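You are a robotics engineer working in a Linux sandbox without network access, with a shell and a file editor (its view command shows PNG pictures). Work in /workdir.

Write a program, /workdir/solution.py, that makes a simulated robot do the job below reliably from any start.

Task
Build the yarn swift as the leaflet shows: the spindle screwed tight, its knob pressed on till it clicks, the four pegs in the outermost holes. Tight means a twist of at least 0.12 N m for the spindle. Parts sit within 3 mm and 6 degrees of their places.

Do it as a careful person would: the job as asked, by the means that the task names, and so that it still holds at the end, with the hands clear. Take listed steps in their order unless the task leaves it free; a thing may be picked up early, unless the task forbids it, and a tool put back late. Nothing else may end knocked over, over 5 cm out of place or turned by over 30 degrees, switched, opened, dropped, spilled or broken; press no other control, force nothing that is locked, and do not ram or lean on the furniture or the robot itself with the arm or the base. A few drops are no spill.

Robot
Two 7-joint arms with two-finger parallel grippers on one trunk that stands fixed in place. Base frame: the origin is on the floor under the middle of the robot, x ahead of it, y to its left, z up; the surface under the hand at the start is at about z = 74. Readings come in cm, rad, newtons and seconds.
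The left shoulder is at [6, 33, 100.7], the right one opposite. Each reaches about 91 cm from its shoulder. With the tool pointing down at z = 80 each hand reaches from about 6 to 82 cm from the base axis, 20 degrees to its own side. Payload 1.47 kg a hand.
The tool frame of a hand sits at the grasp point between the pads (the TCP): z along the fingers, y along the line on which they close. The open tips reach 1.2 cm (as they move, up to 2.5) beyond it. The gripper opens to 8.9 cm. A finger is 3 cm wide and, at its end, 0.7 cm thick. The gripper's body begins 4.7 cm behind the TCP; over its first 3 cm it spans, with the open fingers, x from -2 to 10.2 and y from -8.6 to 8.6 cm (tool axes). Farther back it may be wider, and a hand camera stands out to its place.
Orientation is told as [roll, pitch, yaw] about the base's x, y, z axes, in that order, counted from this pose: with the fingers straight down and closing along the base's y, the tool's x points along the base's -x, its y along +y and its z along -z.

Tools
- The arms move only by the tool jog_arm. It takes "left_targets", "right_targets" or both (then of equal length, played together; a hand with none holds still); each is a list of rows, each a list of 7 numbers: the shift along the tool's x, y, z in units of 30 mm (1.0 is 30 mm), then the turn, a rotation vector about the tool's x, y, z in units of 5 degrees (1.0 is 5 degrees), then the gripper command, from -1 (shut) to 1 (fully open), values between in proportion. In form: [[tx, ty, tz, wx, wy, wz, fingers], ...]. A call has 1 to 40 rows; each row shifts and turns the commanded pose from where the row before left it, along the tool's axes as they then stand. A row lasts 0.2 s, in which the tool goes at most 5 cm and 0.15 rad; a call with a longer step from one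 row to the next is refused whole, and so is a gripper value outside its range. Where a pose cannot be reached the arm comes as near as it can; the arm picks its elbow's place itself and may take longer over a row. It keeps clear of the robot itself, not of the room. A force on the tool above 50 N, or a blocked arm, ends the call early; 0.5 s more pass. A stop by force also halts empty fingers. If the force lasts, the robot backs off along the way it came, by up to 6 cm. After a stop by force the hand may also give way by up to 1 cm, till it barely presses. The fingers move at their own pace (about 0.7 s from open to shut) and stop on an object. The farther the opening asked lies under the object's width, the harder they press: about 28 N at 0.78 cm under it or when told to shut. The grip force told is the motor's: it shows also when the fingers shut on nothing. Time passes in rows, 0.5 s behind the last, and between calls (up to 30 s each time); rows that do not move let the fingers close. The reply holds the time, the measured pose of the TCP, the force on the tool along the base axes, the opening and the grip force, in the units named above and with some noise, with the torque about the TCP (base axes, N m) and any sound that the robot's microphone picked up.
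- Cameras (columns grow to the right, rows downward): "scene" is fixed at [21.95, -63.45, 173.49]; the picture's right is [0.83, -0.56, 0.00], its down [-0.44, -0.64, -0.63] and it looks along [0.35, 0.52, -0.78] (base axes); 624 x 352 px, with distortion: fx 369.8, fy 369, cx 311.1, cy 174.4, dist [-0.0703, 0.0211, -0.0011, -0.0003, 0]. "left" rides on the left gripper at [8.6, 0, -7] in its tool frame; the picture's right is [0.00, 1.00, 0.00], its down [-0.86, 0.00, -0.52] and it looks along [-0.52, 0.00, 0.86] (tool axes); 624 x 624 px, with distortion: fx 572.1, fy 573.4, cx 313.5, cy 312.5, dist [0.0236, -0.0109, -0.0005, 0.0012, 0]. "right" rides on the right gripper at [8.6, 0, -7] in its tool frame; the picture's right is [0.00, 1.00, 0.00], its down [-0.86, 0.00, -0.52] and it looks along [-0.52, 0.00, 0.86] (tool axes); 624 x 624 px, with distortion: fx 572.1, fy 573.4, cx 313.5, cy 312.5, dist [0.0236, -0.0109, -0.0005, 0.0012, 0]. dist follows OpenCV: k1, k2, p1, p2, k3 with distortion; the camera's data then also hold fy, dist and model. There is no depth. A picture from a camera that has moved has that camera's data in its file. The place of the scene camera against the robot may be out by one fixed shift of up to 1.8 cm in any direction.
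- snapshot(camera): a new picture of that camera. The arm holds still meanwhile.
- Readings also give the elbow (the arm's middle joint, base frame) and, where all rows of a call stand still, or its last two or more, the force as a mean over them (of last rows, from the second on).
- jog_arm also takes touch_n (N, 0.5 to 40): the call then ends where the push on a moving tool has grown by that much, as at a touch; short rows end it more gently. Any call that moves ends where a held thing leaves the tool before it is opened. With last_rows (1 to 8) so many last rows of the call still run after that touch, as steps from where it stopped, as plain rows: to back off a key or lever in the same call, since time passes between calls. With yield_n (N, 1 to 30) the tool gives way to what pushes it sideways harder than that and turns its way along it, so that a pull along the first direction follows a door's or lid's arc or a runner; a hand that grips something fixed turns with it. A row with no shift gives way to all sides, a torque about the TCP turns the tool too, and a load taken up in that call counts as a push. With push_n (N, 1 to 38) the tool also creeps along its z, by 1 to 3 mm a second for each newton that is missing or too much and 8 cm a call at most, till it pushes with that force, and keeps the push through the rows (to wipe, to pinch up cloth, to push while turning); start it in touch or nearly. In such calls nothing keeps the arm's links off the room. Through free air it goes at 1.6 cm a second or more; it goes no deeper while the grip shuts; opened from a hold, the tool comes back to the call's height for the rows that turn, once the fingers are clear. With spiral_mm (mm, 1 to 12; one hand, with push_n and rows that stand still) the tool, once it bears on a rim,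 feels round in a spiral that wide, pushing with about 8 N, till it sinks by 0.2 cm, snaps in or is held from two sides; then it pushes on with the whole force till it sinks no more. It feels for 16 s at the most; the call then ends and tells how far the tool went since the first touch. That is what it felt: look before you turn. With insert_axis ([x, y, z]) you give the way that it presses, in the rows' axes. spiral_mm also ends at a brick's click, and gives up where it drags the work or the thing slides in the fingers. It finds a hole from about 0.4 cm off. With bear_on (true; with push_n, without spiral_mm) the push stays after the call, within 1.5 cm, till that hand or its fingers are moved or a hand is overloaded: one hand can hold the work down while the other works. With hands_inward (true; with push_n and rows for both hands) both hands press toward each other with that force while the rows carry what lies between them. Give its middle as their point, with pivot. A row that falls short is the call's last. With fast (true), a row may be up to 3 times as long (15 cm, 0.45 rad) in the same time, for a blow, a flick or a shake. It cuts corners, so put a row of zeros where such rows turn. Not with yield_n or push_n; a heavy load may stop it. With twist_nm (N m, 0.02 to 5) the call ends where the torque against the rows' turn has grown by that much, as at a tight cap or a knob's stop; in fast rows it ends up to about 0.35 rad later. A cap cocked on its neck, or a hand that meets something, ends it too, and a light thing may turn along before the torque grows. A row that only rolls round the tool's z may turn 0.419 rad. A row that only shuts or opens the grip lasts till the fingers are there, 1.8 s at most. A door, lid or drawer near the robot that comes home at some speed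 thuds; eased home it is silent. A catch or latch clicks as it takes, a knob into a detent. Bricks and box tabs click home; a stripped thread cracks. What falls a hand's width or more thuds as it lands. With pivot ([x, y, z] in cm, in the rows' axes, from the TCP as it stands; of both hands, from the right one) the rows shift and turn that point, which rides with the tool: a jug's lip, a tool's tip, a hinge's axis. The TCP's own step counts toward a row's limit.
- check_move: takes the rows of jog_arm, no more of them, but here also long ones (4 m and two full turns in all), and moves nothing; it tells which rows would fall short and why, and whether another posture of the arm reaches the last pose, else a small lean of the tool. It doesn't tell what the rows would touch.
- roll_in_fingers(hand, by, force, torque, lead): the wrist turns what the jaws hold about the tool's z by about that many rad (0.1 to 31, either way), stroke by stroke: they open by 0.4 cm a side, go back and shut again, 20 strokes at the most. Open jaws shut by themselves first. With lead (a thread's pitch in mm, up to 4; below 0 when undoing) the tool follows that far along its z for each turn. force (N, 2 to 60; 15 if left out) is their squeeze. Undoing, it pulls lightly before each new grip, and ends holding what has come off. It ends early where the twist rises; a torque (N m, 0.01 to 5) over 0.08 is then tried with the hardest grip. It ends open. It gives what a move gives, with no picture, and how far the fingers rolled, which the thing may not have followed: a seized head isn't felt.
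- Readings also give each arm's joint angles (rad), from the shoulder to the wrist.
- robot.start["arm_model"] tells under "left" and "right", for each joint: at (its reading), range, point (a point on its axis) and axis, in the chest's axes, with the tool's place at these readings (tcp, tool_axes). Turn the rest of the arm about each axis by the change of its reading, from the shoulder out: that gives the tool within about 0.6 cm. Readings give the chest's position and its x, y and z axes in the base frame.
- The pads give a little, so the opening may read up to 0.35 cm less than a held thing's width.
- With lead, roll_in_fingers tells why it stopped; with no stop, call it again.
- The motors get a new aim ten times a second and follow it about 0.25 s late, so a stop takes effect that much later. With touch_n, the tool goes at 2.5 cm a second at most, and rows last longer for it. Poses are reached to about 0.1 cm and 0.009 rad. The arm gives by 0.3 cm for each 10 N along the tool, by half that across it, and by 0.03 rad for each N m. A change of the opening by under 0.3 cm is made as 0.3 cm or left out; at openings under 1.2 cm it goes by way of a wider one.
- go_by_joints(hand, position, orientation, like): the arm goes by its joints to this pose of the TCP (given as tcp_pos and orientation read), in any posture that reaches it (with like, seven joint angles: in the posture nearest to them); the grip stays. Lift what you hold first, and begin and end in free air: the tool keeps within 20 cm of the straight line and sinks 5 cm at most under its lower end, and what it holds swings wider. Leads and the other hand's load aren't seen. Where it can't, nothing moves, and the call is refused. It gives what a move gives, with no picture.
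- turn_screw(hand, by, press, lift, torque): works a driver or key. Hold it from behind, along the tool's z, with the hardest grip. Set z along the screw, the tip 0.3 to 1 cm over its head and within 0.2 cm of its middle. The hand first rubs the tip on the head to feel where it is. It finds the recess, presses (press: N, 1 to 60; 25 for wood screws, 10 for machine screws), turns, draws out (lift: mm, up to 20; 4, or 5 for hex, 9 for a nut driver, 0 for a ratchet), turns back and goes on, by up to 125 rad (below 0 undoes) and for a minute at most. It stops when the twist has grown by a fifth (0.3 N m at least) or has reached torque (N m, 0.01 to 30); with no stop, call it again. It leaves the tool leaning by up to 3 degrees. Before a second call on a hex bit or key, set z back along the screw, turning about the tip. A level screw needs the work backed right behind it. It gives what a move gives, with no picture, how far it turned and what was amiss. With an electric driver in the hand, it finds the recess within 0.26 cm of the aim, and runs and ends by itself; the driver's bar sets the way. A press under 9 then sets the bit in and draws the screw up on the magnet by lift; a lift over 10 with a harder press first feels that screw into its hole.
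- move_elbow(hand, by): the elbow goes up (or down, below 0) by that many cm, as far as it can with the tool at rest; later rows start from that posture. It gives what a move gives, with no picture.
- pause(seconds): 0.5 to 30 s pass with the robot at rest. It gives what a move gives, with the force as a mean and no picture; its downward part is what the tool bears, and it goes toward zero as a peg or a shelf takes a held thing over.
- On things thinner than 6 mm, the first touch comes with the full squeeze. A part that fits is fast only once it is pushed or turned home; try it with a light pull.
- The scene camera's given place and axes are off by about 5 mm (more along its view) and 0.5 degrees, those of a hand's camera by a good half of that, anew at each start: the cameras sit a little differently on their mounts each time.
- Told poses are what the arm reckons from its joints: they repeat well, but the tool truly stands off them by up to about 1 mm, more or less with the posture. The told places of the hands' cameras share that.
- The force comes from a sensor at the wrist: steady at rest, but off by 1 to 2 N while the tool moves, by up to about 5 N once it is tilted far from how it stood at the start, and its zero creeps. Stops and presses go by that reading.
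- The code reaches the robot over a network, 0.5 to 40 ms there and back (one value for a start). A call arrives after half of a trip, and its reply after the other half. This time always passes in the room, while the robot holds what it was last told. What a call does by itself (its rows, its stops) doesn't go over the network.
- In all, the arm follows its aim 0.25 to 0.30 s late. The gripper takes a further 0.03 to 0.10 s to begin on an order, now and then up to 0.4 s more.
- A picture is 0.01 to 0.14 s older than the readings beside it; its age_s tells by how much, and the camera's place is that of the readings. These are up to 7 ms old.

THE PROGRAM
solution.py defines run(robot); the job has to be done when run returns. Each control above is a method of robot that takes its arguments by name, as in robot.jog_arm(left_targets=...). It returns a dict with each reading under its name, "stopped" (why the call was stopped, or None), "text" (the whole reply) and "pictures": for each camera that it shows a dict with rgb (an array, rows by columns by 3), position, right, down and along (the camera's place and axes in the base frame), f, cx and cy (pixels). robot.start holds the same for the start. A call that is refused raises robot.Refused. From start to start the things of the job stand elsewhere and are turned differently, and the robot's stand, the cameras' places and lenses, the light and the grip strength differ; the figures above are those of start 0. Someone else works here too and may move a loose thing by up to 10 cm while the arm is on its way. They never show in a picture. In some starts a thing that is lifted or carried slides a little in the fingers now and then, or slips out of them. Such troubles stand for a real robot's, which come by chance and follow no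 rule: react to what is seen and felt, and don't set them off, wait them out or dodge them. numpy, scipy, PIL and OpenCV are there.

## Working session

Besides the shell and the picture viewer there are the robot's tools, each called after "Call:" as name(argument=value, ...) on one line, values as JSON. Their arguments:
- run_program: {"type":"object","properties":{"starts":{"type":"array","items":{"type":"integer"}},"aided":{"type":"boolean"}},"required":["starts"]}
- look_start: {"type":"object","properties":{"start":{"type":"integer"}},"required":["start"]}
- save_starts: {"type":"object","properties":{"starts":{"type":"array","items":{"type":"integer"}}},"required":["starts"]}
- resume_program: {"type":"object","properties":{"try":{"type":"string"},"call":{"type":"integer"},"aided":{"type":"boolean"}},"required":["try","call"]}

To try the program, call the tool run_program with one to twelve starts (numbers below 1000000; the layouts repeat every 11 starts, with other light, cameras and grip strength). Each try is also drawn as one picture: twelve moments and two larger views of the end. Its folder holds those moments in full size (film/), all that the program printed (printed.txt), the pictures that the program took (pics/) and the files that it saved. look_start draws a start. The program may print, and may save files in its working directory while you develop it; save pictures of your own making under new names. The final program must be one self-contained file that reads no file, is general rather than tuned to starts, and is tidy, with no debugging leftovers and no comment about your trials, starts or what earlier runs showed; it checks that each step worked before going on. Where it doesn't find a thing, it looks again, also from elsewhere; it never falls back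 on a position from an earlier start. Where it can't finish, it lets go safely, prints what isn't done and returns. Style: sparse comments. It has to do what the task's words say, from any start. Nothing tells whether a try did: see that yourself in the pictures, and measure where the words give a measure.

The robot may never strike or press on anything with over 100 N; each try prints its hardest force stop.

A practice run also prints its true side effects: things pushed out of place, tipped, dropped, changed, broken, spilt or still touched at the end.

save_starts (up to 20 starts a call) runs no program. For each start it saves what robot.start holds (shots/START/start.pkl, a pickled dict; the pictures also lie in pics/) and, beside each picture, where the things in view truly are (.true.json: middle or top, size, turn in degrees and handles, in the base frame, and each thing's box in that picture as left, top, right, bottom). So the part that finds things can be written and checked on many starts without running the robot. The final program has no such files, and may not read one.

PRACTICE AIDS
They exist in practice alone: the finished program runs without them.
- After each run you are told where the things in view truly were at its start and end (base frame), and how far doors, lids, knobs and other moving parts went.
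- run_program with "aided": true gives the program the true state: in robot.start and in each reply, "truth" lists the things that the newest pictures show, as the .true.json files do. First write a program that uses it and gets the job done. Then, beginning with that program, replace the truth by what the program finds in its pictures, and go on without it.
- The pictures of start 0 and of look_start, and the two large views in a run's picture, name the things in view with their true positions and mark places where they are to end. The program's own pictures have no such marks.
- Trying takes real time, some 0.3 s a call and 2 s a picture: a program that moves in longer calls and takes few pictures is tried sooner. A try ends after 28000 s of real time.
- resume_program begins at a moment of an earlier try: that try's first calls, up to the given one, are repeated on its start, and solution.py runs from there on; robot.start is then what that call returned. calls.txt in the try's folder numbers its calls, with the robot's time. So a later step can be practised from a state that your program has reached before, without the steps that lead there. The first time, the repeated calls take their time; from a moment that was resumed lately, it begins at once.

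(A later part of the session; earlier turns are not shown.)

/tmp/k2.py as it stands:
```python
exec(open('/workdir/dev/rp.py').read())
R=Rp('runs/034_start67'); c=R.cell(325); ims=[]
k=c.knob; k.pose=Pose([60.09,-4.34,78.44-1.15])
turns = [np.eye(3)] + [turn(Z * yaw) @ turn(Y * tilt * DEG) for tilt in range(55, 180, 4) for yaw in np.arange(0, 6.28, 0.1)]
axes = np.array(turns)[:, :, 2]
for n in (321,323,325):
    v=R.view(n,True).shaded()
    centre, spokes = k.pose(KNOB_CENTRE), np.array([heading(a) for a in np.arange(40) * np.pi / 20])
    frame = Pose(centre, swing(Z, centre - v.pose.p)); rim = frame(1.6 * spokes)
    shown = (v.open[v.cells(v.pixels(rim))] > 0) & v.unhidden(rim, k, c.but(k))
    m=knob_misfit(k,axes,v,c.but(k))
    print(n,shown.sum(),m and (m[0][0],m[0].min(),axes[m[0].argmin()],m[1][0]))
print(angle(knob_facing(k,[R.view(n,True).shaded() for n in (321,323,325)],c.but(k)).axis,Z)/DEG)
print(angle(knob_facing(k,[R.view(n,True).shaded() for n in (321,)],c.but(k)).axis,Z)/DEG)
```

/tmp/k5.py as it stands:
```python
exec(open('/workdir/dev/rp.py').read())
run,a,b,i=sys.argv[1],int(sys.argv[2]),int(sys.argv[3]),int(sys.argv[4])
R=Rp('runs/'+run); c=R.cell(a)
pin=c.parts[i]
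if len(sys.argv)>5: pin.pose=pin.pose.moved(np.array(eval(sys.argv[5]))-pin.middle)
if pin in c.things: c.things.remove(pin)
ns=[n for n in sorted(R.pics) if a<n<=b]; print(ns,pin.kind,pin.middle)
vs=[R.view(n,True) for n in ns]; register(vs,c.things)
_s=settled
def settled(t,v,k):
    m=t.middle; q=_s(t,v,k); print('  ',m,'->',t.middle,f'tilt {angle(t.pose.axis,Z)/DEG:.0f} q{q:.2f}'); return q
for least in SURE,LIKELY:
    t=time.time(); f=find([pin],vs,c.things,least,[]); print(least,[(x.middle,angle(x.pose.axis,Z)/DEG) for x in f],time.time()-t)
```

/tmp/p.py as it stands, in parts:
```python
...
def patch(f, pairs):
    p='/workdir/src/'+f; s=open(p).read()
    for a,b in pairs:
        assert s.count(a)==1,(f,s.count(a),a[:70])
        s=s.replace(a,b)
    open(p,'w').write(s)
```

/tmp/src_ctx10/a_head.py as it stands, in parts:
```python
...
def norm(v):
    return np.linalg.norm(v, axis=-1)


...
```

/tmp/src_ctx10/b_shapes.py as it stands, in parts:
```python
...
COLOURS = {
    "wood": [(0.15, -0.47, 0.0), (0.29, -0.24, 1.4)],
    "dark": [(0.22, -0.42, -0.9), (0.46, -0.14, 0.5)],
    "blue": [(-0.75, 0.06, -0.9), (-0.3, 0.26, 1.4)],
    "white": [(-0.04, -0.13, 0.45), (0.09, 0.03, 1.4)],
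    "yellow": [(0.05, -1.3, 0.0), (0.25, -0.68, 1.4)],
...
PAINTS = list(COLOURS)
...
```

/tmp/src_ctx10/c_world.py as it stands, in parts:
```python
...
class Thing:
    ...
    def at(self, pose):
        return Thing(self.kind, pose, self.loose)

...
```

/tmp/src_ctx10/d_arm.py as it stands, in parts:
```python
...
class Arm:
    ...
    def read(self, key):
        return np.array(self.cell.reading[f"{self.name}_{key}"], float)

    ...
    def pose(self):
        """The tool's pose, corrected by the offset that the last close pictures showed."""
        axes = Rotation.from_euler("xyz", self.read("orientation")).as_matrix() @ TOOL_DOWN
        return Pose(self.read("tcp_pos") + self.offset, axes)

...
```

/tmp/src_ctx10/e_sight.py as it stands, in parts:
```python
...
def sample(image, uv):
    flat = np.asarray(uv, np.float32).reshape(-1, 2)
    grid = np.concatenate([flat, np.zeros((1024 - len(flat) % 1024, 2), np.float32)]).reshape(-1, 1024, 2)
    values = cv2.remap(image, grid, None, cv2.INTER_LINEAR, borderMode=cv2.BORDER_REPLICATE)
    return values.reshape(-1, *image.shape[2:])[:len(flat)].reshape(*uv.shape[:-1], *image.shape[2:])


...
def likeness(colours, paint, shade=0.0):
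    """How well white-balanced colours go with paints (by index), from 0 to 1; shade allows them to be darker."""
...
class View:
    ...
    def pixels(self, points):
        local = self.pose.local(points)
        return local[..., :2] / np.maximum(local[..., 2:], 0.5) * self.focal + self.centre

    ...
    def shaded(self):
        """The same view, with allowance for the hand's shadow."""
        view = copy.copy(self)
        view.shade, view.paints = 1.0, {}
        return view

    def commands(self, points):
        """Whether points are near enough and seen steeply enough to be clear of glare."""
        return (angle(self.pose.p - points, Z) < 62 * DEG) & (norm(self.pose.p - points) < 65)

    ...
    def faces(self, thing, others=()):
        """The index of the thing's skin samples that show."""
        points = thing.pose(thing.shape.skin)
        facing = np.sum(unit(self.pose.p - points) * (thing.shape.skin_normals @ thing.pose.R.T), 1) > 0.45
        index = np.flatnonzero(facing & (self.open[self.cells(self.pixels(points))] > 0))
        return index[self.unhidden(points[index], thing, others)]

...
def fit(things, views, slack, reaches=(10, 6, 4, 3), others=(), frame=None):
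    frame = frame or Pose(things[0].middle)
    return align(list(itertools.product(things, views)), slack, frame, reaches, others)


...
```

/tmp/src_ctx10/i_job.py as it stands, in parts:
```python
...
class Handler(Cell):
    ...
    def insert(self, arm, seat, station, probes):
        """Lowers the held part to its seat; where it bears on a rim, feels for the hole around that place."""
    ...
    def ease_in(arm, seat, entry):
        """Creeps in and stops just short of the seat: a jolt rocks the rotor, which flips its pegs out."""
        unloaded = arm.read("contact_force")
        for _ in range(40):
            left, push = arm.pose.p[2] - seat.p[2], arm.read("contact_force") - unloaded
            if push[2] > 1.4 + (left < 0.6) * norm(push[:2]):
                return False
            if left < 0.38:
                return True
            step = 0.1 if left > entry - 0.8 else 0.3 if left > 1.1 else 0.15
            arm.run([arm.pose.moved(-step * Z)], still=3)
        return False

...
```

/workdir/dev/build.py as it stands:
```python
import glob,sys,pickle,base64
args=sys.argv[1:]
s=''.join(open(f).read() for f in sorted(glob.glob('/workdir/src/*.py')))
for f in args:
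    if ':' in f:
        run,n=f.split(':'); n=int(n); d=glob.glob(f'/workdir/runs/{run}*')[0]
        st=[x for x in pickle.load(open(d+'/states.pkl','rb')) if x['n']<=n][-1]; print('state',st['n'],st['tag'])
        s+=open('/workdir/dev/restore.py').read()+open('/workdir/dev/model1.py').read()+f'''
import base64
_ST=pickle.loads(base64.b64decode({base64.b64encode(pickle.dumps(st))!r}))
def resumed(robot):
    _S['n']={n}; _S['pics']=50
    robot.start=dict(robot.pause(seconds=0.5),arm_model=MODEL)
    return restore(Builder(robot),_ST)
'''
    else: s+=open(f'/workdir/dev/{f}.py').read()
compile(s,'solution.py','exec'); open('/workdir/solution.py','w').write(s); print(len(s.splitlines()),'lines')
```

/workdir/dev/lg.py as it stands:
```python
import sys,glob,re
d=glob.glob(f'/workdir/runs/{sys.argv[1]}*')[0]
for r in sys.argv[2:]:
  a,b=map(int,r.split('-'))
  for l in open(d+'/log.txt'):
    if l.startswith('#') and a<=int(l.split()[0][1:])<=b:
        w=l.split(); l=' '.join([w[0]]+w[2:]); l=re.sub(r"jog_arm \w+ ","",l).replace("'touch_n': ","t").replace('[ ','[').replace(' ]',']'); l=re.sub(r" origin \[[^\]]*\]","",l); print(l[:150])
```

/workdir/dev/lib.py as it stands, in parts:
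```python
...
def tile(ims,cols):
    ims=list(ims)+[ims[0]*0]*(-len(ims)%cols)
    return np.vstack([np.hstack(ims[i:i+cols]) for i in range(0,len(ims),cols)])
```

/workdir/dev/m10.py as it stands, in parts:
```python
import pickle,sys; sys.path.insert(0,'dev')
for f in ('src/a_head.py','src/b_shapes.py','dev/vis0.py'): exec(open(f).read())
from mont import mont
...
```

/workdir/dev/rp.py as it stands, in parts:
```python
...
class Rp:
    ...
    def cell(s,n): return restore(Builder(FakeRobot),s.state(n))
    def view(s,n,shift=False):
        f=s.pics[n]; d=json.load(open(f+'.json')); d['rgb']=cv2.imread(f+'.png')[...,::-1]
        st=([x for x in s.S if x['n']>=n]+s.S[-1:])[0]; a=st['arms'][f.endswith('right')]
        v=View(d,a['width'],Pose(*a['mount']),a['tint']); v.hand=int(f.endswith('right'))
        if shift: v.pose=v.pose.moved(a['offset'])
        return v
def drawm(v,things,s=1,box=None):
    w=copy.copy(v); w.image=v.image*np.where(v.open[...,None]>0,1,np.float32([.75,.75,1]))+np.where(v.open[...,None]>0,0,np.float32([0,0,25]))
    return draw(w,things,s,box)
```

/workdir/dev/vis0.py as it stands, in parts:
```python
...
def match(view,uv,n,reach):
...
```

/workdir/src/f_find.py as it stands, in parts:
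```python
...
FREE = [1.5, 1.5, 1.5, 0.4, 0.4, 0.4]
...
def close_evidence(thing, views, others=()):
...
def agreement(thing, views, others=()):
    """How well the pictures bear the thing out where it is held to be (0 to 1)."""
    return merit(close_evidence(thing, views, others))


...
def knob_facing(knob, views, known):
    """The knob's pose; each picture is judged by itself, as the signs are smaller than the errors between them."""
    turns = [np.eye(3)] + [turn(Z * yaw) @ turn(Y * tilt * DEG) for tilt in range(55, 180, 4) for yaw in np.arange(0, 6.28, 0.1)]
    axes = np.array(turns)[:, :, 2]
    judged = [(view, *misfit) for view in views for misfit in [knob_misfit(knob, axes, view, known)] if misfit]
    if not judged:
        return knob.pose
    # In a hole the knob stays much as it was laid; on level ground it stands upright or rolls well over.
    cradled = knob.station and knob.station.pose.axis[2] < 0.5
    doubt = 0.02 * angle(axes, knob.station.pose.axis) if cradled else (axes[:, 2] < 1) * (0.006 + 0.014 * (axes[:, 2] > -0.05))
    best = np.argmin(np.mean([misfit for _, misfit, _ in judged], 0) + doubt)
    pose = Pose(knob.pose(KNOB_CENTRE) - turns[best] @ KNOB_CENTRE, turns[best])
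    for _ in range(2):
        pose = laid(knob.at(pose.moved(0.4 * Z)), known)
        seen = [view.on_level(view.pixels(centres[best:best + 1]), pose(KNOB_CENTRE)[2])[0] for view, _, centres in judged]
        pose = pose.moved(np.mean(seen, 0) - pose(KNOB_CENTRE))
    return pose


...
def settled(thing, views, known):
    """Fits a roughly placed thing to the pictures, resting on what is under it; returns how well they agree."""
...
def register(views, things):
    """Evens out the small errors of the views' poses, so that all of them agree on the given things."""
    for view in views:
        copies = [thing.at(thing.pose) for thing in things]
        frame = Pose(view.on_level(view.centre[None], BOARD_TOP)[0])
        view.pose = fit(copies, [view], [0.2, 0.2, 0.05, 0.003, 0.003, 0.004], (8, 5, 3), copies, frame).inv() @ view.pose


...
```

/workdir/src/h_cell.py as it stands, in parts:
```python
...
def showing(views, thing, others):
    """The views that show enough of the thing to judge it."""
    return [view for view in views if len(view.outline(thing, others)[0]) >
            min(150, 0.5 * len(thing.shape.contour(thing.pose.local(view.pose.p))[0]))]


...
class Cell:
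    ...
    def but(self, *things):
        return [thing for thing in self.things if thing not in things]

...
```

View /tmp/a.png

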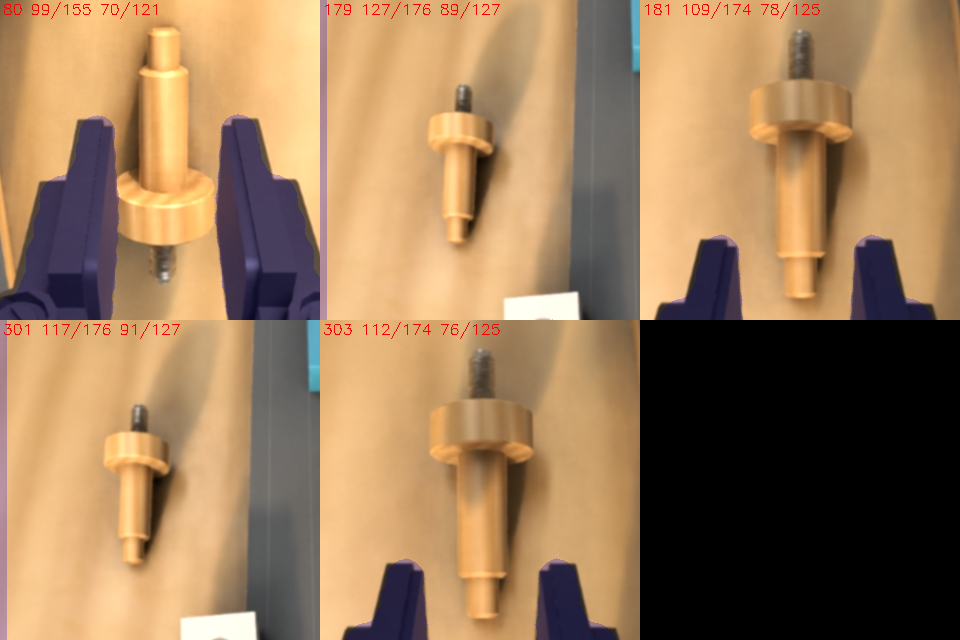

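```bash
cd /workdir; cat > /tmp/k8.py <<'E'
exec(open('/workdir/dev/rp.py').read())
import re
def tr(v,t,things):
    i=v.faces(t,things); i=i[t.shape.skin_paint[i]==0]
    if len(i)<15: return
    col=np.log(sample(v.image,v.pixels(t.pose(t.shape.skin[i])))+6)
    return np.c_[col[:,0]-col[:,1],col[:,2]-col[:,1],col.max(1)-np.log(106)]
out={}
for d in sorted(glob.glob('runs/034_*')+glob.glob('runs/030_*')):
    R=Rp(d); A={'table':[],'board':[]}
    for l in open(d+'/log.txt'):
        m=re.match(r'#(\d+) .*inspect \w+ \d offset \[[^\]]*\] (spindle|peg|crank pin|cross foot) q([\d.]+) at \[([^\]]*)\] \|err \[([^\]]*)\]',l)
        if not m or 'LOST' in l or norm(np.array(m[5].split(),float))>.4: continue
        n=int(m[1]); c=R.cell(n); p=np.array(m[4].split(),float); t=min(c.parts,key=lambda t:norm(t.middle-p))
        if n not in R.pics: continue
        x=tr(R.view(n,True),t,c.things)
        if x is not None: A['table' if p[0]<47 else 'board'].append(x)
    print(d[-2:],*[f"{k} n{len(v)} "+' '.join(str(np.percentile(np.concatenate(v)[:,j],[10,50,90]).round(2)) for j in (0,1)) for k,v in A.items() if v])
E
OMP_NUM_THREADS=1 python3 /tmp/k8.py
```

```text
47 table n3 [0.19 0.25 0.32] [-0.5  -0.4  -0.31] board n15 [0.21 0.26 0.34] [-0.51 -0.41 -0.31]
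48 table n4 [0.21 0.27 0.3 ] [-0.48 -0.43 -0.28] board n13 [0.22 0.26 0.3 ] [-0.46 -0.4  -0.31]
49 table n4 [0.2  0.25 0.31] [-0.48 -0.42 -0.31] board n17 [0.22 0.26 0.3 ] [-0.46 -0.4  -0.34]
50 table n4 [0.2  0.24 0.28] [-0.45 -0.39 -0.31] board n22 [0.22 0.26 0.3 ] [-0.46 -0.4  -0.33]
51 board n11 [0.24 0.27 0.32] [-0.46 -0.41 -0.34]
52 table n4 [0.22 0.26 0.31] [-0.47 -0.42 -0.34] board n17 [0.22 0.26 0.29] [-0.44 -0.38 -0.32]
53 board n19 [0.23 0.26 0.3 ] [-0.46 -0.4  -0.35]
54 table n4 [0.22 0.27 0.31] [-0.49 -0.43 -0.31] board n15 [0.22 0.26 0.31] [-0.48 -0.41 -0.33]
55 table n4 [0.22 0.25 0.3 ] [-0.47 -0.41 -0.32] board n15 [0.21 0.26 0.3 ] [-0.47 -0.41 -0.29]
56 table n2 [0.19 0.24 0.29] [-0.46 -0.4  -0.32] board n17 [0.19 0.25 0.31] [-0.53 -0.41 -0.31]
57 table n4 [0.21 0.26 0.32] [-0.48 -0.4  -0.3 ] board n17 [0.23 0.27 0.31] [-0.46 -0.41 -0.34]
58 table n2 [0.24 0.27 0.31] [-0.46 -0.41 -0.37] board n18 [0.22 0.26 0.3 ] [-0.45 -0.39 -0.32]
59 table n3 [0.22 0.27 0.31] [-0.48 -0.43 -0.3 ] board n13 [0.23 0.27 0.3 ] [-0.47 -0.41 -0.34]
60 table n4 [0.21 0.3  0.36] [-0.55 -0.48 -0.37] board n14 [0.23 0.27 0.32] [-0.49 -0.42 -0.34]
61 table n6 [0.22 0.28 0.33] [-0.5  -0.42 -0.34] board n12 [0.23 0.26 0.3 ] [-0.46 -0.4  -0.34]
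62 board n12 [0.22 0.26 0.31] [-0.47 -0.41 -0.34]
63 table n7 [0.23 0.29 0.35] [-0.55 -0.45 -0.35] board n16 [0.22 0.27 0.32] [-0.49 -0.41 -0.32]
64 board n17 [0.23 0.27 0.33] [-0.48 -0.42 -0.36]
65 table n4 [0.19 0.25 0.31] [-0.47 -0.39 -0.25] board n20 [0.21 0.26 0.3 ] [-0.45 -0.39 -0.31]
66 table n4 [0.22 0.26 0.29] [-0.46 -0.41 -0.33] board n16 [0.23 0.26 0.3 ] [-0.46 -0.4  -0.32]
67 table n2 [0.22 0.26 0.3 ] [-0.47 -0.39 -0.31] board n5 [0.22 0.26 0.31] [-0.47 -0.41 -0.33]
68 table n4 [0.22 0.27 0.32] [-0.49 -0.43 -0.34] board n15 [0.23 0.27 0.31] [-0.48 -0.42 -0.35]
```

```bash
cd /workdir; cat > /tmp/e3.py <<'E'
import sys; sys.path.insert(0,'/tmp')
from p import patch
patch('b_shapes.py',[('"wood": [(0.15, -0.47, 0.0), (0.29, -0.24, 1.4)]','"wood": [(0.17, -0.53, 0.0), (0.33, -0.26, 1.4)]')])
patch('f_find.py',[('for _, misfit, _ in judged], 0) + doubt)','for _, misfit, _ in judged], 0) + doubt * max(1, 3 / len(judged)))')])
E
python3 /tmp/e3.py; OMP_NUM_THREADS=1 python3 dev/t41.py | grep -c BAD; OMP_NUM_THREADS=1 python3 /tmp/k2.py | tail -1;  python3 dev/lg.py 034_start65 575-632 | cut -c1-140 | head -70
```

```text
0
0.0
#576 taken w 0.82 grip 23.9
#578 truth crank pin [64.9, 9.0, 89.2] tilt 1
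#578 hold crank pin mid [0.08 -0. 0.07] rot [0. 0.4 -0.] q0.59 |err [-0.17 0.1 -0.2] tilt 0.5/1
#580 truth crank pin [60.8, 2.2, 85.2] tilt 1
#580 hold crank pin mid [-0.01 -0. -0.] rot [0. -0.1 -0.] q0.51 |err [-0.19 0.09 -0.11] tilt 0.2/1
#580 inspect left 2 offset [0.01 0.01 0.03] foot |err [-0.2 0.06 0.] tilt 0.1/0 dyaw 0.5
#580 aim shift [0.01 0.04 -0.03]
#580 insert lean0d yaw150 told seat [60.62 2.38 85.52]
#591 TEXT t axes: [[1.0, 0.0, 0.0], [0.0, 1.0, 0.0], [0.0, 0.0, 1.0]] heard: thud
#630 NOT IN off [-0.04 -0.19 1.78]
#632 truth skein peg [51.7, 14.8, 84.3] tilt 0
#632 truth skein peg [78.2, -1.2, 84.3] tilt 0
#632 truth skein peg [56.7, -6.3, 84.3] tilt 0
#632 truth skein peg [47.1, 25.6, 75.5] tilt 85
#632 hold crank pin mid [-0. -0. -0.01] rot [0. 0.2 -0.] q0.58 |err [-0.27 0.14 -0.16] tilt 0.2/1
```

```bash
cd /workdir; awk '$1>=580 && $1<=612 {print $1,$10,$11,$12}' runs/034_start65/q.txt | tr '\n' ';'; echo; sed -n 582,594p runs/034_start65/calls.txt | cut -c1-150; python3 dev/lg.py 034_start65 632-680 | grep -v "^#[0-9]* *[0-9]* {" | cut -c1-140 | head -24
```

```text
581 60.64 2.29 87.43;582 60.6 2.42 87.3;583 60.59 2.43 87.42;584 60.71 2.34 87.28;585 60.71 2.34 87.29;586 60.71 2.36 87.19;587 60.69 2.36 87.08;588 60.69 2.36 86.99;589 60.69 2.37 86.92;590 60.72 2.33 86.81;591 60.67 2.35 86.69;592 60.64 2.38 87.35;593 60.77 2.44 87.34;594 60.7 2.5 87.39;595 60.81 2.44 87.39;596 60.81 2.45 87.39;597 60.71 2.49 87.3;598 60.74 2.47 87.18;599 60.74 2.48 87.07;600 60.72 2.49 86.99;601 60.72 2.49 86.89;602 60.71 2.48 86.79;603 60.72 2.49 86.71;604 60.72 2.47 86.68;605 60.82 2.54 87.24;606 60.42 2.44 87.31;607 60.4 2.48 87.42;608 60.49 2.44 87.41;609 60.51 2.41 87.31;610 60.52 2.41 87.2;611 60.52 2.41 87.11;612 60.52 2.43 87.0;
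582 1188.5 s jog_arm
583 1189.7 s jog_arm
584 1190.9 s jog_arm
585 1192.2 s jog_arm
586 1193.6 s jog_arm
587 1195.0 s jog_arm
588 1196.3 s jog_arm
589 1197.7 s jog_arm
590 1199.2 s jog_arm
591 1200.6 s jog_arm
592 1202.8 s jog_arm
593 1203.9 s jog_arm
594 1205.1 s jog_arm
#632 truth skein peg [51.7, 14.8, 84.3] tilt 0
#632 truth skein peg [78.2, -1.2, 84.3] tilt 0
#632 truth skein peg [56.7, -6.3, 84.3] tilt 0
#632 truth skein peg [47.1, 25.6, 75.5] tilt 85
#632 hold crank pin mid [-0. -0. -0.01] rot [0. 0.2 -0.] q0.58 |err [-0.27 0.14 -0.16] tilt 0.2/1
#634 hold crank pin mid [0. 0. -0.] rot [-0.1 0.1 0.] q0.53 |err [-0.18 0.14 -0.19] tilt 0.4/1
#634 inspect left 2 offset [-0.01 -0. 0.02] foot |err [-0.1 -0.01 0.] tilt 0.1/0 dyaw 0.6
#634 aim shift [-0.02 -0.03 -0.01]
#634 insert lean1d yaw150 told seat [61.63 1.75 85.5]
#649 inserted off [0.01 0.01 0.34]
#653 truth crank pin [61.8, 1.6, 82.6] tilt 0
#653 inspect left 1 offset [-0.08 0.04 0.03] crank pin q0.74 at [61.66 1.66 82.69] |err [-0.14 0.06 0.09] tilt 0.6/0
#653 BRING crank grip [69.88 44.5 76.69] 1
#653 plan crank grip 0.0 left w2.1 c0.0 lean1d yaw-170 -> crank pin goal
#657 inspect left 2 offset [-0. -0.08 0.06] crank grip q0.74 at [69.89 44.5 76.69] |err [-0.11 -0.1 -0.01] tilt 0.7/0
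#657 plan crank grip -1.5 left w2.1 c0.0 lean1u yaw-170 -> crank pin goal
#662 taken w 2.07 grip 23.6
#664 truth crank grip [65.7, 8.7, 90.7] tilt 1
#664 hold crank grip mid [0.02 0. 0.02] rot [0. -0.4 0.] q0.51 |err [-0.16 0.01 -0.12] tilt 0.4/1
#666 truth crank grip [61.7, 1.6, 88.5] tilt 1
#666 hold crank grip mid [0.01 -0. 0.] rot [0. -0.2 -0.] q0.55 |err [-0.09 0.1 -0.08] tilt 0.6/1
#666 inspect left 2 offset [-0.02 -0.08 0.02] foot |err [-0.12 -0.09 0.] tilt 0.1/0 dyaw 0.6
#666 aim shift [0.02 0. -0.05]
#666 insert lean1u yaw150 told seat [61.67 1.66 84.97]
```

```bash
cd /workdir; cat > /tmp/k9.py <<'E'
exec(open('/workdir/dev/rp.py').read())
R=Rp('runs/034_start65'); ims=[]
for n in (578,580,632,634):
    c=R.cell(580 if n<600 else 634); v=R.view(n,True); p=c.places[c.parts[13]].mouth; u=np.clip(v.pixels(p).astype(int),120,504)
    ims.append(drawm(v,[c.parts[2]],2,(u[0]-120,u[1]-120,240,240)))
cv2.imwrite('/tmp/a.png',tile(ims,2))
E
OMP_NUM_THREADS=1 python3 /tmp/k9.py
```

```text
(no output)
```

View /tmp/a.png

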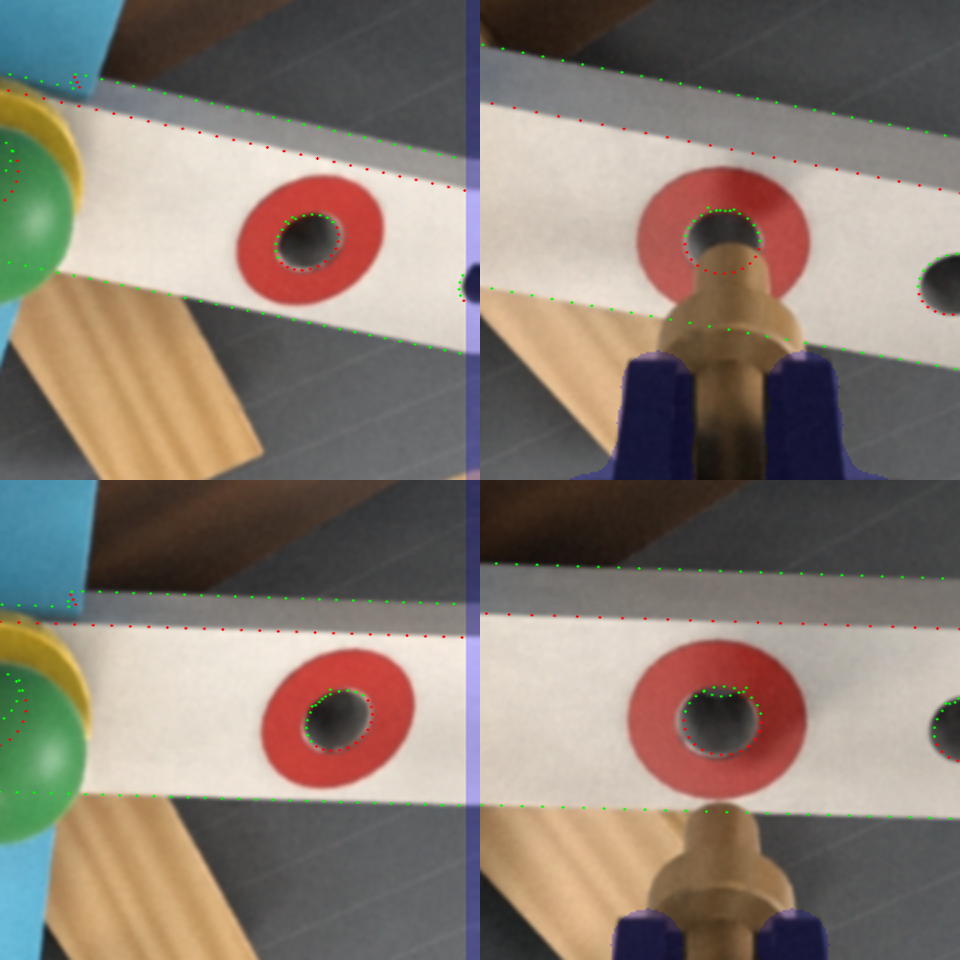

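```bash
cd /workdir; cat > /tmp/e4.py <<'E'
import sys; sys.path.insert(0,'/tmp')
from p import patch
patch('i_job.py',[('''        for _ in range(40):
            left, push''','''        for _ in range(60):
            left, push'''),
('''            step = 0.1 if left > entry - 0.8 else 0.3 if left > 1.1 else 0.15
''','''            step = 0.05 if left > entry - 0.45 else 0.1 if left > entry - 0.8 else 0.3 if left > 1.1 else 0.15
''')])
E
python3 /tmp/e4.py; python3 dev/lg.py 034_start64 262-316 | grep -v "^#[0-9]* *[0-9]* {" | cut -c1-130 | head -36
```

```text
#264 taken w 3.31 grip 27.8
#266 truth hub disc [66.8, -11.3, 86.3] tilt 1
#266 hold hub disc mid [0.03 0.02 0.04] rot [-0.1 0.9 -0.2] q0.56 |err [-0.07 0.11 -0.08] tilt 0.7/1
#270 truth hub disc [65.1, -3.0, 84.3] tilt 1
#270 hold hub disc mid [0. 0.01 0.01] rot [-0.1 0.2 -0.1] q0.62 |err [-0.04 0.03 0.01] tilt 1.3/1
#270 inspect right 2 offset [0.08 0.05 -0.01] foot |err [0.04 0.12 0.] tilt 0.1/0 dyaw -0.1
#270 insert lean59u yaw-151 told seat [63.48 -3.59 83.77]
#274 inserted off [0.02 -0.01 0.02]
#278 truth hub disc [64.9, -2.8, 81.5] tilt 0
#278 inspect right 1 offset [0.05 -0.02 0.02] hub disc q0.67 at [64.96 -2.8 81.48] |err [0.06 0. -0.02] tilt 0.4/0
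#278 PRESS
#278 BRING knob [71.39 -26.91 76.06] 1
#280 LOSE peg [70.76 -40.45 79.69]
#280 inspect right 1 offset [0.04 0.06 0.1] foot |err [0.04 0.04 0.] tilt 0.1/0 dyaw -0.0 LOST ['peg']
#282 inspect right 1 offset [0.02 0.05 0.01] foot |err [0.04 0.12 0.] tilt 0.1/0 dyaw 0.1 LOST ['peg']
#284 FOUND peg [70.82 -40.43 79.7] tilt 0 q0.73
#284 inspect right 1 offset [0.01 0.02 0.05] foot |err [0.05 0.09 0.] tilt 0.1/0 dyaw -0.0
#284 LOSE peg [70.82 -40.43 79.7]
#284 EXAMINED [71.35 -26.9 76.05] |err [0.05 0.2 -0.05] tilt 0.0/0
#290 FOUND peg [70.78 -40.42 79.69] tilt 0 q0.69
#292 LOSE peg [70.78 -40.42 79.69]
#292 inspect right 1 offset [0.02 0.07 0.08] foot |err [0.04 0.16 0.] tilt 0.1/0 dyaw 0.1 LOST ['peg']
#294 inspect right 1 offset [0.03 0.03 0.02] foot |err [0.03 0.21 0.] tilt 0.1/0 dyaw -0.0 LOST ['peg']
#296 FOUND peg [70.83 -40.42 79.69] tilt 0 q0.72
#296 inspect right 1 offset [0.01 0.02 0.04] foot |err [0.05 0.12 0.] tilt 0.1/0 dyaw -0.0
#296 LOSE peg [70.83 -40.42 79.69]
#296 EXAMINED [71.34 -26.88 76.05] |err [0.04 0.22 -0.05] tilt 0.0/0
#302 FOUND peg [70.77 -40.42 79.7] tilt 0 q0.68
#304 LOSE peg [70.77 -40.42 79.7]
#304 inspect right 1 offset [0.03 0.06 0.07] foot |err [0.03 0.17 0.] tilt 0.1/0 dyaw 0.2 LOST ['peg']
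#306 inspect right 1 offset [0.02 0.01 0.02] foot |err [0.02 0.22 0.] tilt 0.1/0 dyaw 0.0 LOST ['peg']
#308 FOUND peg [70.82 -40.42 79.7] tilt 0 q0.74
#308 inspect right 1 offset [-0.02 0.01 0.05] foot |err [0.05 0.14 0.] tilt 0.1/0 dyaw 0.0
#308 LOSE peg [70.82 -40.42 79.7]
#308 EXAMINED [71.33 -26.88 76.04] |err [0.03 0.22 -0.06] tilt 0.0/0
#314 FOUND peg [70.78 -40.43 79.69] tilt 0 q0.65
```

```bash
cd /workdir; cat > /tmp/k10.py <<'E'
exec(open('/workdir/dev/rp.py').read())
R=Rp('runs/034_start64'); ims=[]; c=R.cell(278); pg=min(c.pegs,key=lambda t:norm(t.middle-[70.8,-40.4,79.7]))
for n in (280,282,284):
    v=R.view(n,True).shaded(); s=close_evidence(pg,[v],c.things); print(n,s,v.commands(pg.middle),len(showing([v],pg,c.things)),v.pose.p)
    ims.append(cv2.resize(drawm(v,[pg]),(420,420),interpolation=cv2.INTER_AREA))
cv2.imwrite('/tmp/a.png',tile(ims,3))
E
OMP_NUM_THREADS=1 python3 /tmp/k10.py
```

```text
280 [142.73 161.    91.7  131.  ] True 1 [ 59.25 -15.88  96.52]
282 [32.75 47.   35.2  37.  ] True 0 [ 78.27 -26.32 101.17]
284 [58.93 80.   40.2  43.  ] True 0 [ 61.28 -39.74  96.34]
```

View /tmp/a.png

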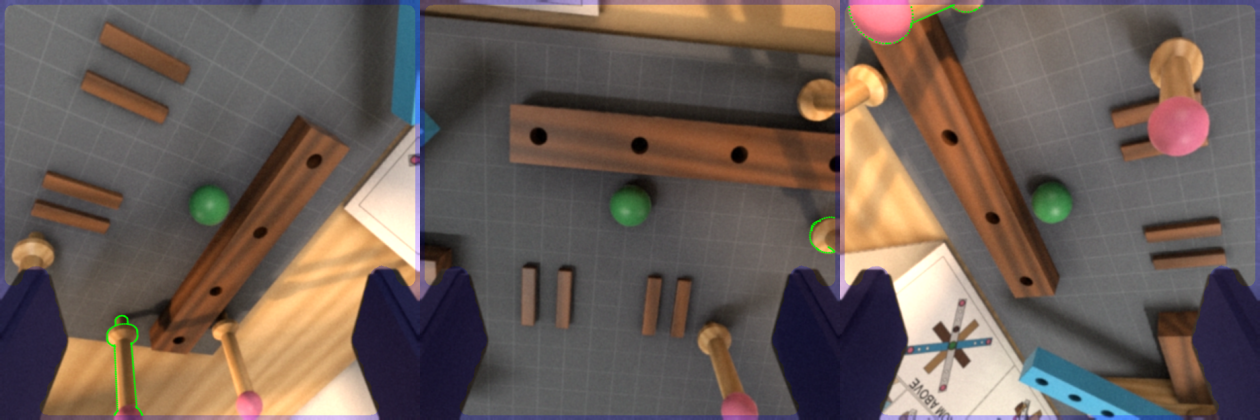

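```bash
cd /workdir; cat > /tmp/k11.py <<'E'
exec(open('/workdir/dev/rp.py').read())
R=Rp('runs/034_start64')
for col in [(0.15, -0.47, 0.0), (0.29, -0.24, 1.4)],COLOURS['wood']:
    COLOURS['wood']=col
    c=R.cell(278); pg=min(c.pegs,key=lambda t:norm(t.middle-[70.8,-40.4,79.7]))
    v=R.view(280,True).shaded(); print(agreement(pg,[v],c.things),pg.entry,pg.station); t=pg.at(pg.pose); fit([t],[v],FREE,(12,8,5,3),c.but(pg)); print(t.middle,agreement(t,[v],c.but(pg)))
    print(settled(pg,[v],c.things),pg.middle)
E
OMP_NUM_THREADS=1 python3 /tmp/k11.py
```

```text
0.30424592660779226 0.0 None
[ 70.74 -40.4   79.76] 0.3015761767296346
0.29991402645187504 [ 70.77 -40.46  79.71]
0.594437766578679 0.0 None
[ 70.74 -40.41  79.75] 0.5924875004459852
0.5910156755106987 [ 70.77 -40.47  79.7 ]
```

```bash
cd /workdir; cat > /tmp/k12.py <<'E'
exec(open('/workdir/dev/rp.py').read())
import re,collections
P=collections.defaultdict(list)
for d in sorted(glob.glob('runs/034_*')+glob.glob('runs/030_*')):
    R=Rp(d); A=collections.defaultdict(list); c=R.cell([s['n'] for s in R.S if s['tag']=='survey'][0]); n0=R.S[0]['n']
    for n in [n for n in R.pics if n<=n0]:
        v=R.view(n); 
        if v.width<8: continue
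        register([v],c.things[:8]) if 0 else 0
        for t in c.things:
            if t.kind in('leaflet',) or not v.commands(t.middle): continue
            i=v.faces(t,c.things)
            if len(i)<30 or t.kind!='board' and agreement(t,[v],c.things)<.3: continue
            col=np.log(sample(v.image,v.pixels(t.pose(t.shape.skin[i])))+6); x=np.c_[col[:,0]-col[:,1],col[:,2]-col[:,1],col.max(1)-np.log(106)]
            for p in np.unique(t.shape.skin_paint[i]): A[PAINTS[p]].append(x[t.shape.skin_paint[i]==p])
    for k,v in A.items():
        v=np.concatenate(v); P[k].append(np.r_[np.percentile(v,[25,50,75],axis=0).T.ravel(),likeness(np.exp(np.c_[v[:,0],0*v[:,0],v[:,1]]-np.maximum(np.maximum(v[:,:1],v[:,1:2]),0)+v[:,2:]+np.log(106))-6,PAINTS.index(k)).mean()])
for k,v in P.items():
    v=np.array(v); print(k,COLOURS[k],'\n   rg',v[:,0].min().round(2),v[:,1].mean().round(2),v[:,2].max().round(2),' bg',v[:,3].min().round(2),v[:,4].mean().round(2),v[:,5].max().round(2),' br',v[:,6].min().round(2),v[:,7].mean().round(2),v[:,8].max().round(2),' like',v[:,9].min().round(2),v[:,9].mean().round(2))
E
OMP_NUM_THREADS=1 python3 /tmp/k12.py
```

```text
grey [(-0.05, -0.06, -0.6), (0.05, 0.06, 0.35)] 
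   rg -0.03 0.0 0.04  bg -0.03 -0.0 0.04  br -0.21 0.0 0.11  like 0.9 0.93
white [(-0.04, -0.13, 0.45), (0.09, 0.03, 1.4)] 
   rg -0.06 0.04 0.07  bg -0.14 -0.06 0.02  br 0.66 0.85 1.06  like 0.8 0.86
dark [(0.22, -0.42, -0.9), (0.46, -0.14, 0.5)] 
   rg 0.28 0.34 0.41  bg -0.38 -0.28 -0.21  br -0.08 0.17 0.35  like 0.93 0.96
wood [(0.17, -0.53, 0.0), (0.33, -0.26, 1.4)] 
   rg 0.2 0.24 0.29  bg -0.43 -0.38 -0.31  br 0.35 0.68 0.86  like 0.9 0.95
pink [(0.36, 0.05, 0.0), (0.68, 0.22, 1.4)] 
   rg 0.48 0.57 0.65  bg 0.1 0.14 0.18  br 0.42 0.7 0.97  like 0.97 0.99
yellow [(0.05, -1.3, 0.0), (0.25, -0.68, 1.4)] 
   rg 0.1 0.2 0.28  bg -1.33 -0.99 -0.64  br 0.33 0.73 0.85  like 0.74 0.96
steel [(-0.06, -0.12, -0.8), (0.1, 0.06, 1.2)] 
   rg -0.0 0.05 0.11  bg -0.13 -0.06 0.01  br -0.39 -0.01 0.39  like 0.86 0.95
green [(-0.8, -0.65, -0.8), (-0.38, -0.35, 0.9)] 
   rg -0.71 -0.6 -0.4  bg -0.64 -0.54 -0.45  br -0.38 0.19 0.44  like 0.87 0.97
blue [(-0.75, 0.06, -0.9), (-0.3, 0.26, 1.4)] 
   rg -0.64 -0.49 -0.34  bg 0.03 0.15 0.22  br 0.22 0.73 0.99  like 0.78 0.92
red [(0.65, -0.3, -0.6), (1.4, 0.0, 1.2)] 
   rg 0.82 1.01 1.22  bg -0.23 -0.13 -0.08  br 0.08 0.59 0.8  like 0.91 0.98
```

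```bash
cd /workdir; cat dev/t24.py | cut -c1-220; ls data/sv | tr '\n' ' '
```

```text
exec(open('dev/t4.py').read().split("if __name__")[0])
for s in map(int,sys.argv[1:]):
    log=load(s); T=truth_of(log); t0=time.time(); V=views_of(s,log)
    known=find_board(V); register(V,known); out=f'{s}:'
    for kind in dict.fromkeys(PARTS):
        n=PARTS.count(kind); F=find(kind,V,known,n,SURE); known+=F
        if len(F)<n: out+=f' MISSING {kind}'
        for f in F:
            t=min([t for t in T if NAMES[t['name']]==kind],key=lambda t:norm(t['centre']-f.middle)); e=norm(t['centre']-f.middle); tilt=angle(f.pose.axis,Z)/DEG
            if kind=='knob' or e>.35 or abs(tilt-t['tilt'])>5: out+=f" {kind} q{agreement(f,V,known):.2f} e{e:.2f} t{tilt:.0f}/{t['tilt']}"
    print(out,f'{time.time()-t0:.0f}s',flush=True)
11.pkl 12.pkl 13.pkl 14.pkl 15.pkl 16.pkl 17.pkl 18.pkl 19.pkl 20.pkl 21.pkl k11.pkl k12.pkl k13.pkl k14.pkl k15.pkl k16.pkl k17.pkl k18.pkl k19.pkl k20.pkl k21.pkl 
```

```bash
cd /workdir; sed -i 's/F=find(kind,V,known,n,SURE)/F=find([Thing(kind,Pose([62,0,74]))]*n,V,known,SURE,[])/' dev/t24.py; (OMP_NUM_THREADS=1 python3 dev/t24.py 11 12 13 14 15 16 > /tmp/o1 2>&1 & OMP_NUM_THREADS=1 python3 dev/t24.py 17 18 19 20 21 > /tmp/o2 2>&1; wait); cat /tmp/o1 /tmp/o2; OMP_NUM_THREADS=1 python3 /tmp/k5.py 034_start63 80 107 12 "[42.6,12,75.3]" | grep -v "^   "
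```

```text
11: knob q0.66 e0.05 t143/143 40s
12: knob q0.84 e0.05 t0/0 47s
13: knob q0.83 e0.10 t0/0 50s
14: knob q0.74 e0.07 t127/122 47s
15: knob q0.83 e0.06 t0/0 48s
16: knob q0.87 e0.13 t0/0 50s
17: knob q0.80 e0.08 t0/0 43s
18: knob q0.79 e0.30 t0/0 44s
19: knob q0.92 e0.06 t0/0 55s
20: knob q0.70 e0.12 t0/0 41s
21: knob q0.86 e0.14 t0/0 48s
[82, 84, 87, 90, 92, 94, 96, 99, 101, 103, 105, 107] spindle [42.6 12.  75.3]
0.55 [(array([42.71, 11.96, 75.28]), np.float64(102.93342461430954))] 10.417226791381836
0.3 [(array([42.71, 11.96, 75.28]), np.float64(102.93342461430954))] 49.52625274658203
```

```bash
cd /workdir; python3 dev/build.py wrap; rm -rf /tmp/src_r035; cp -r src /tmp/src_r035; df -h /workdir | tail -1
```

```text
2355 lines
/dev/vda        252G  7.3G   74G   9% /
```

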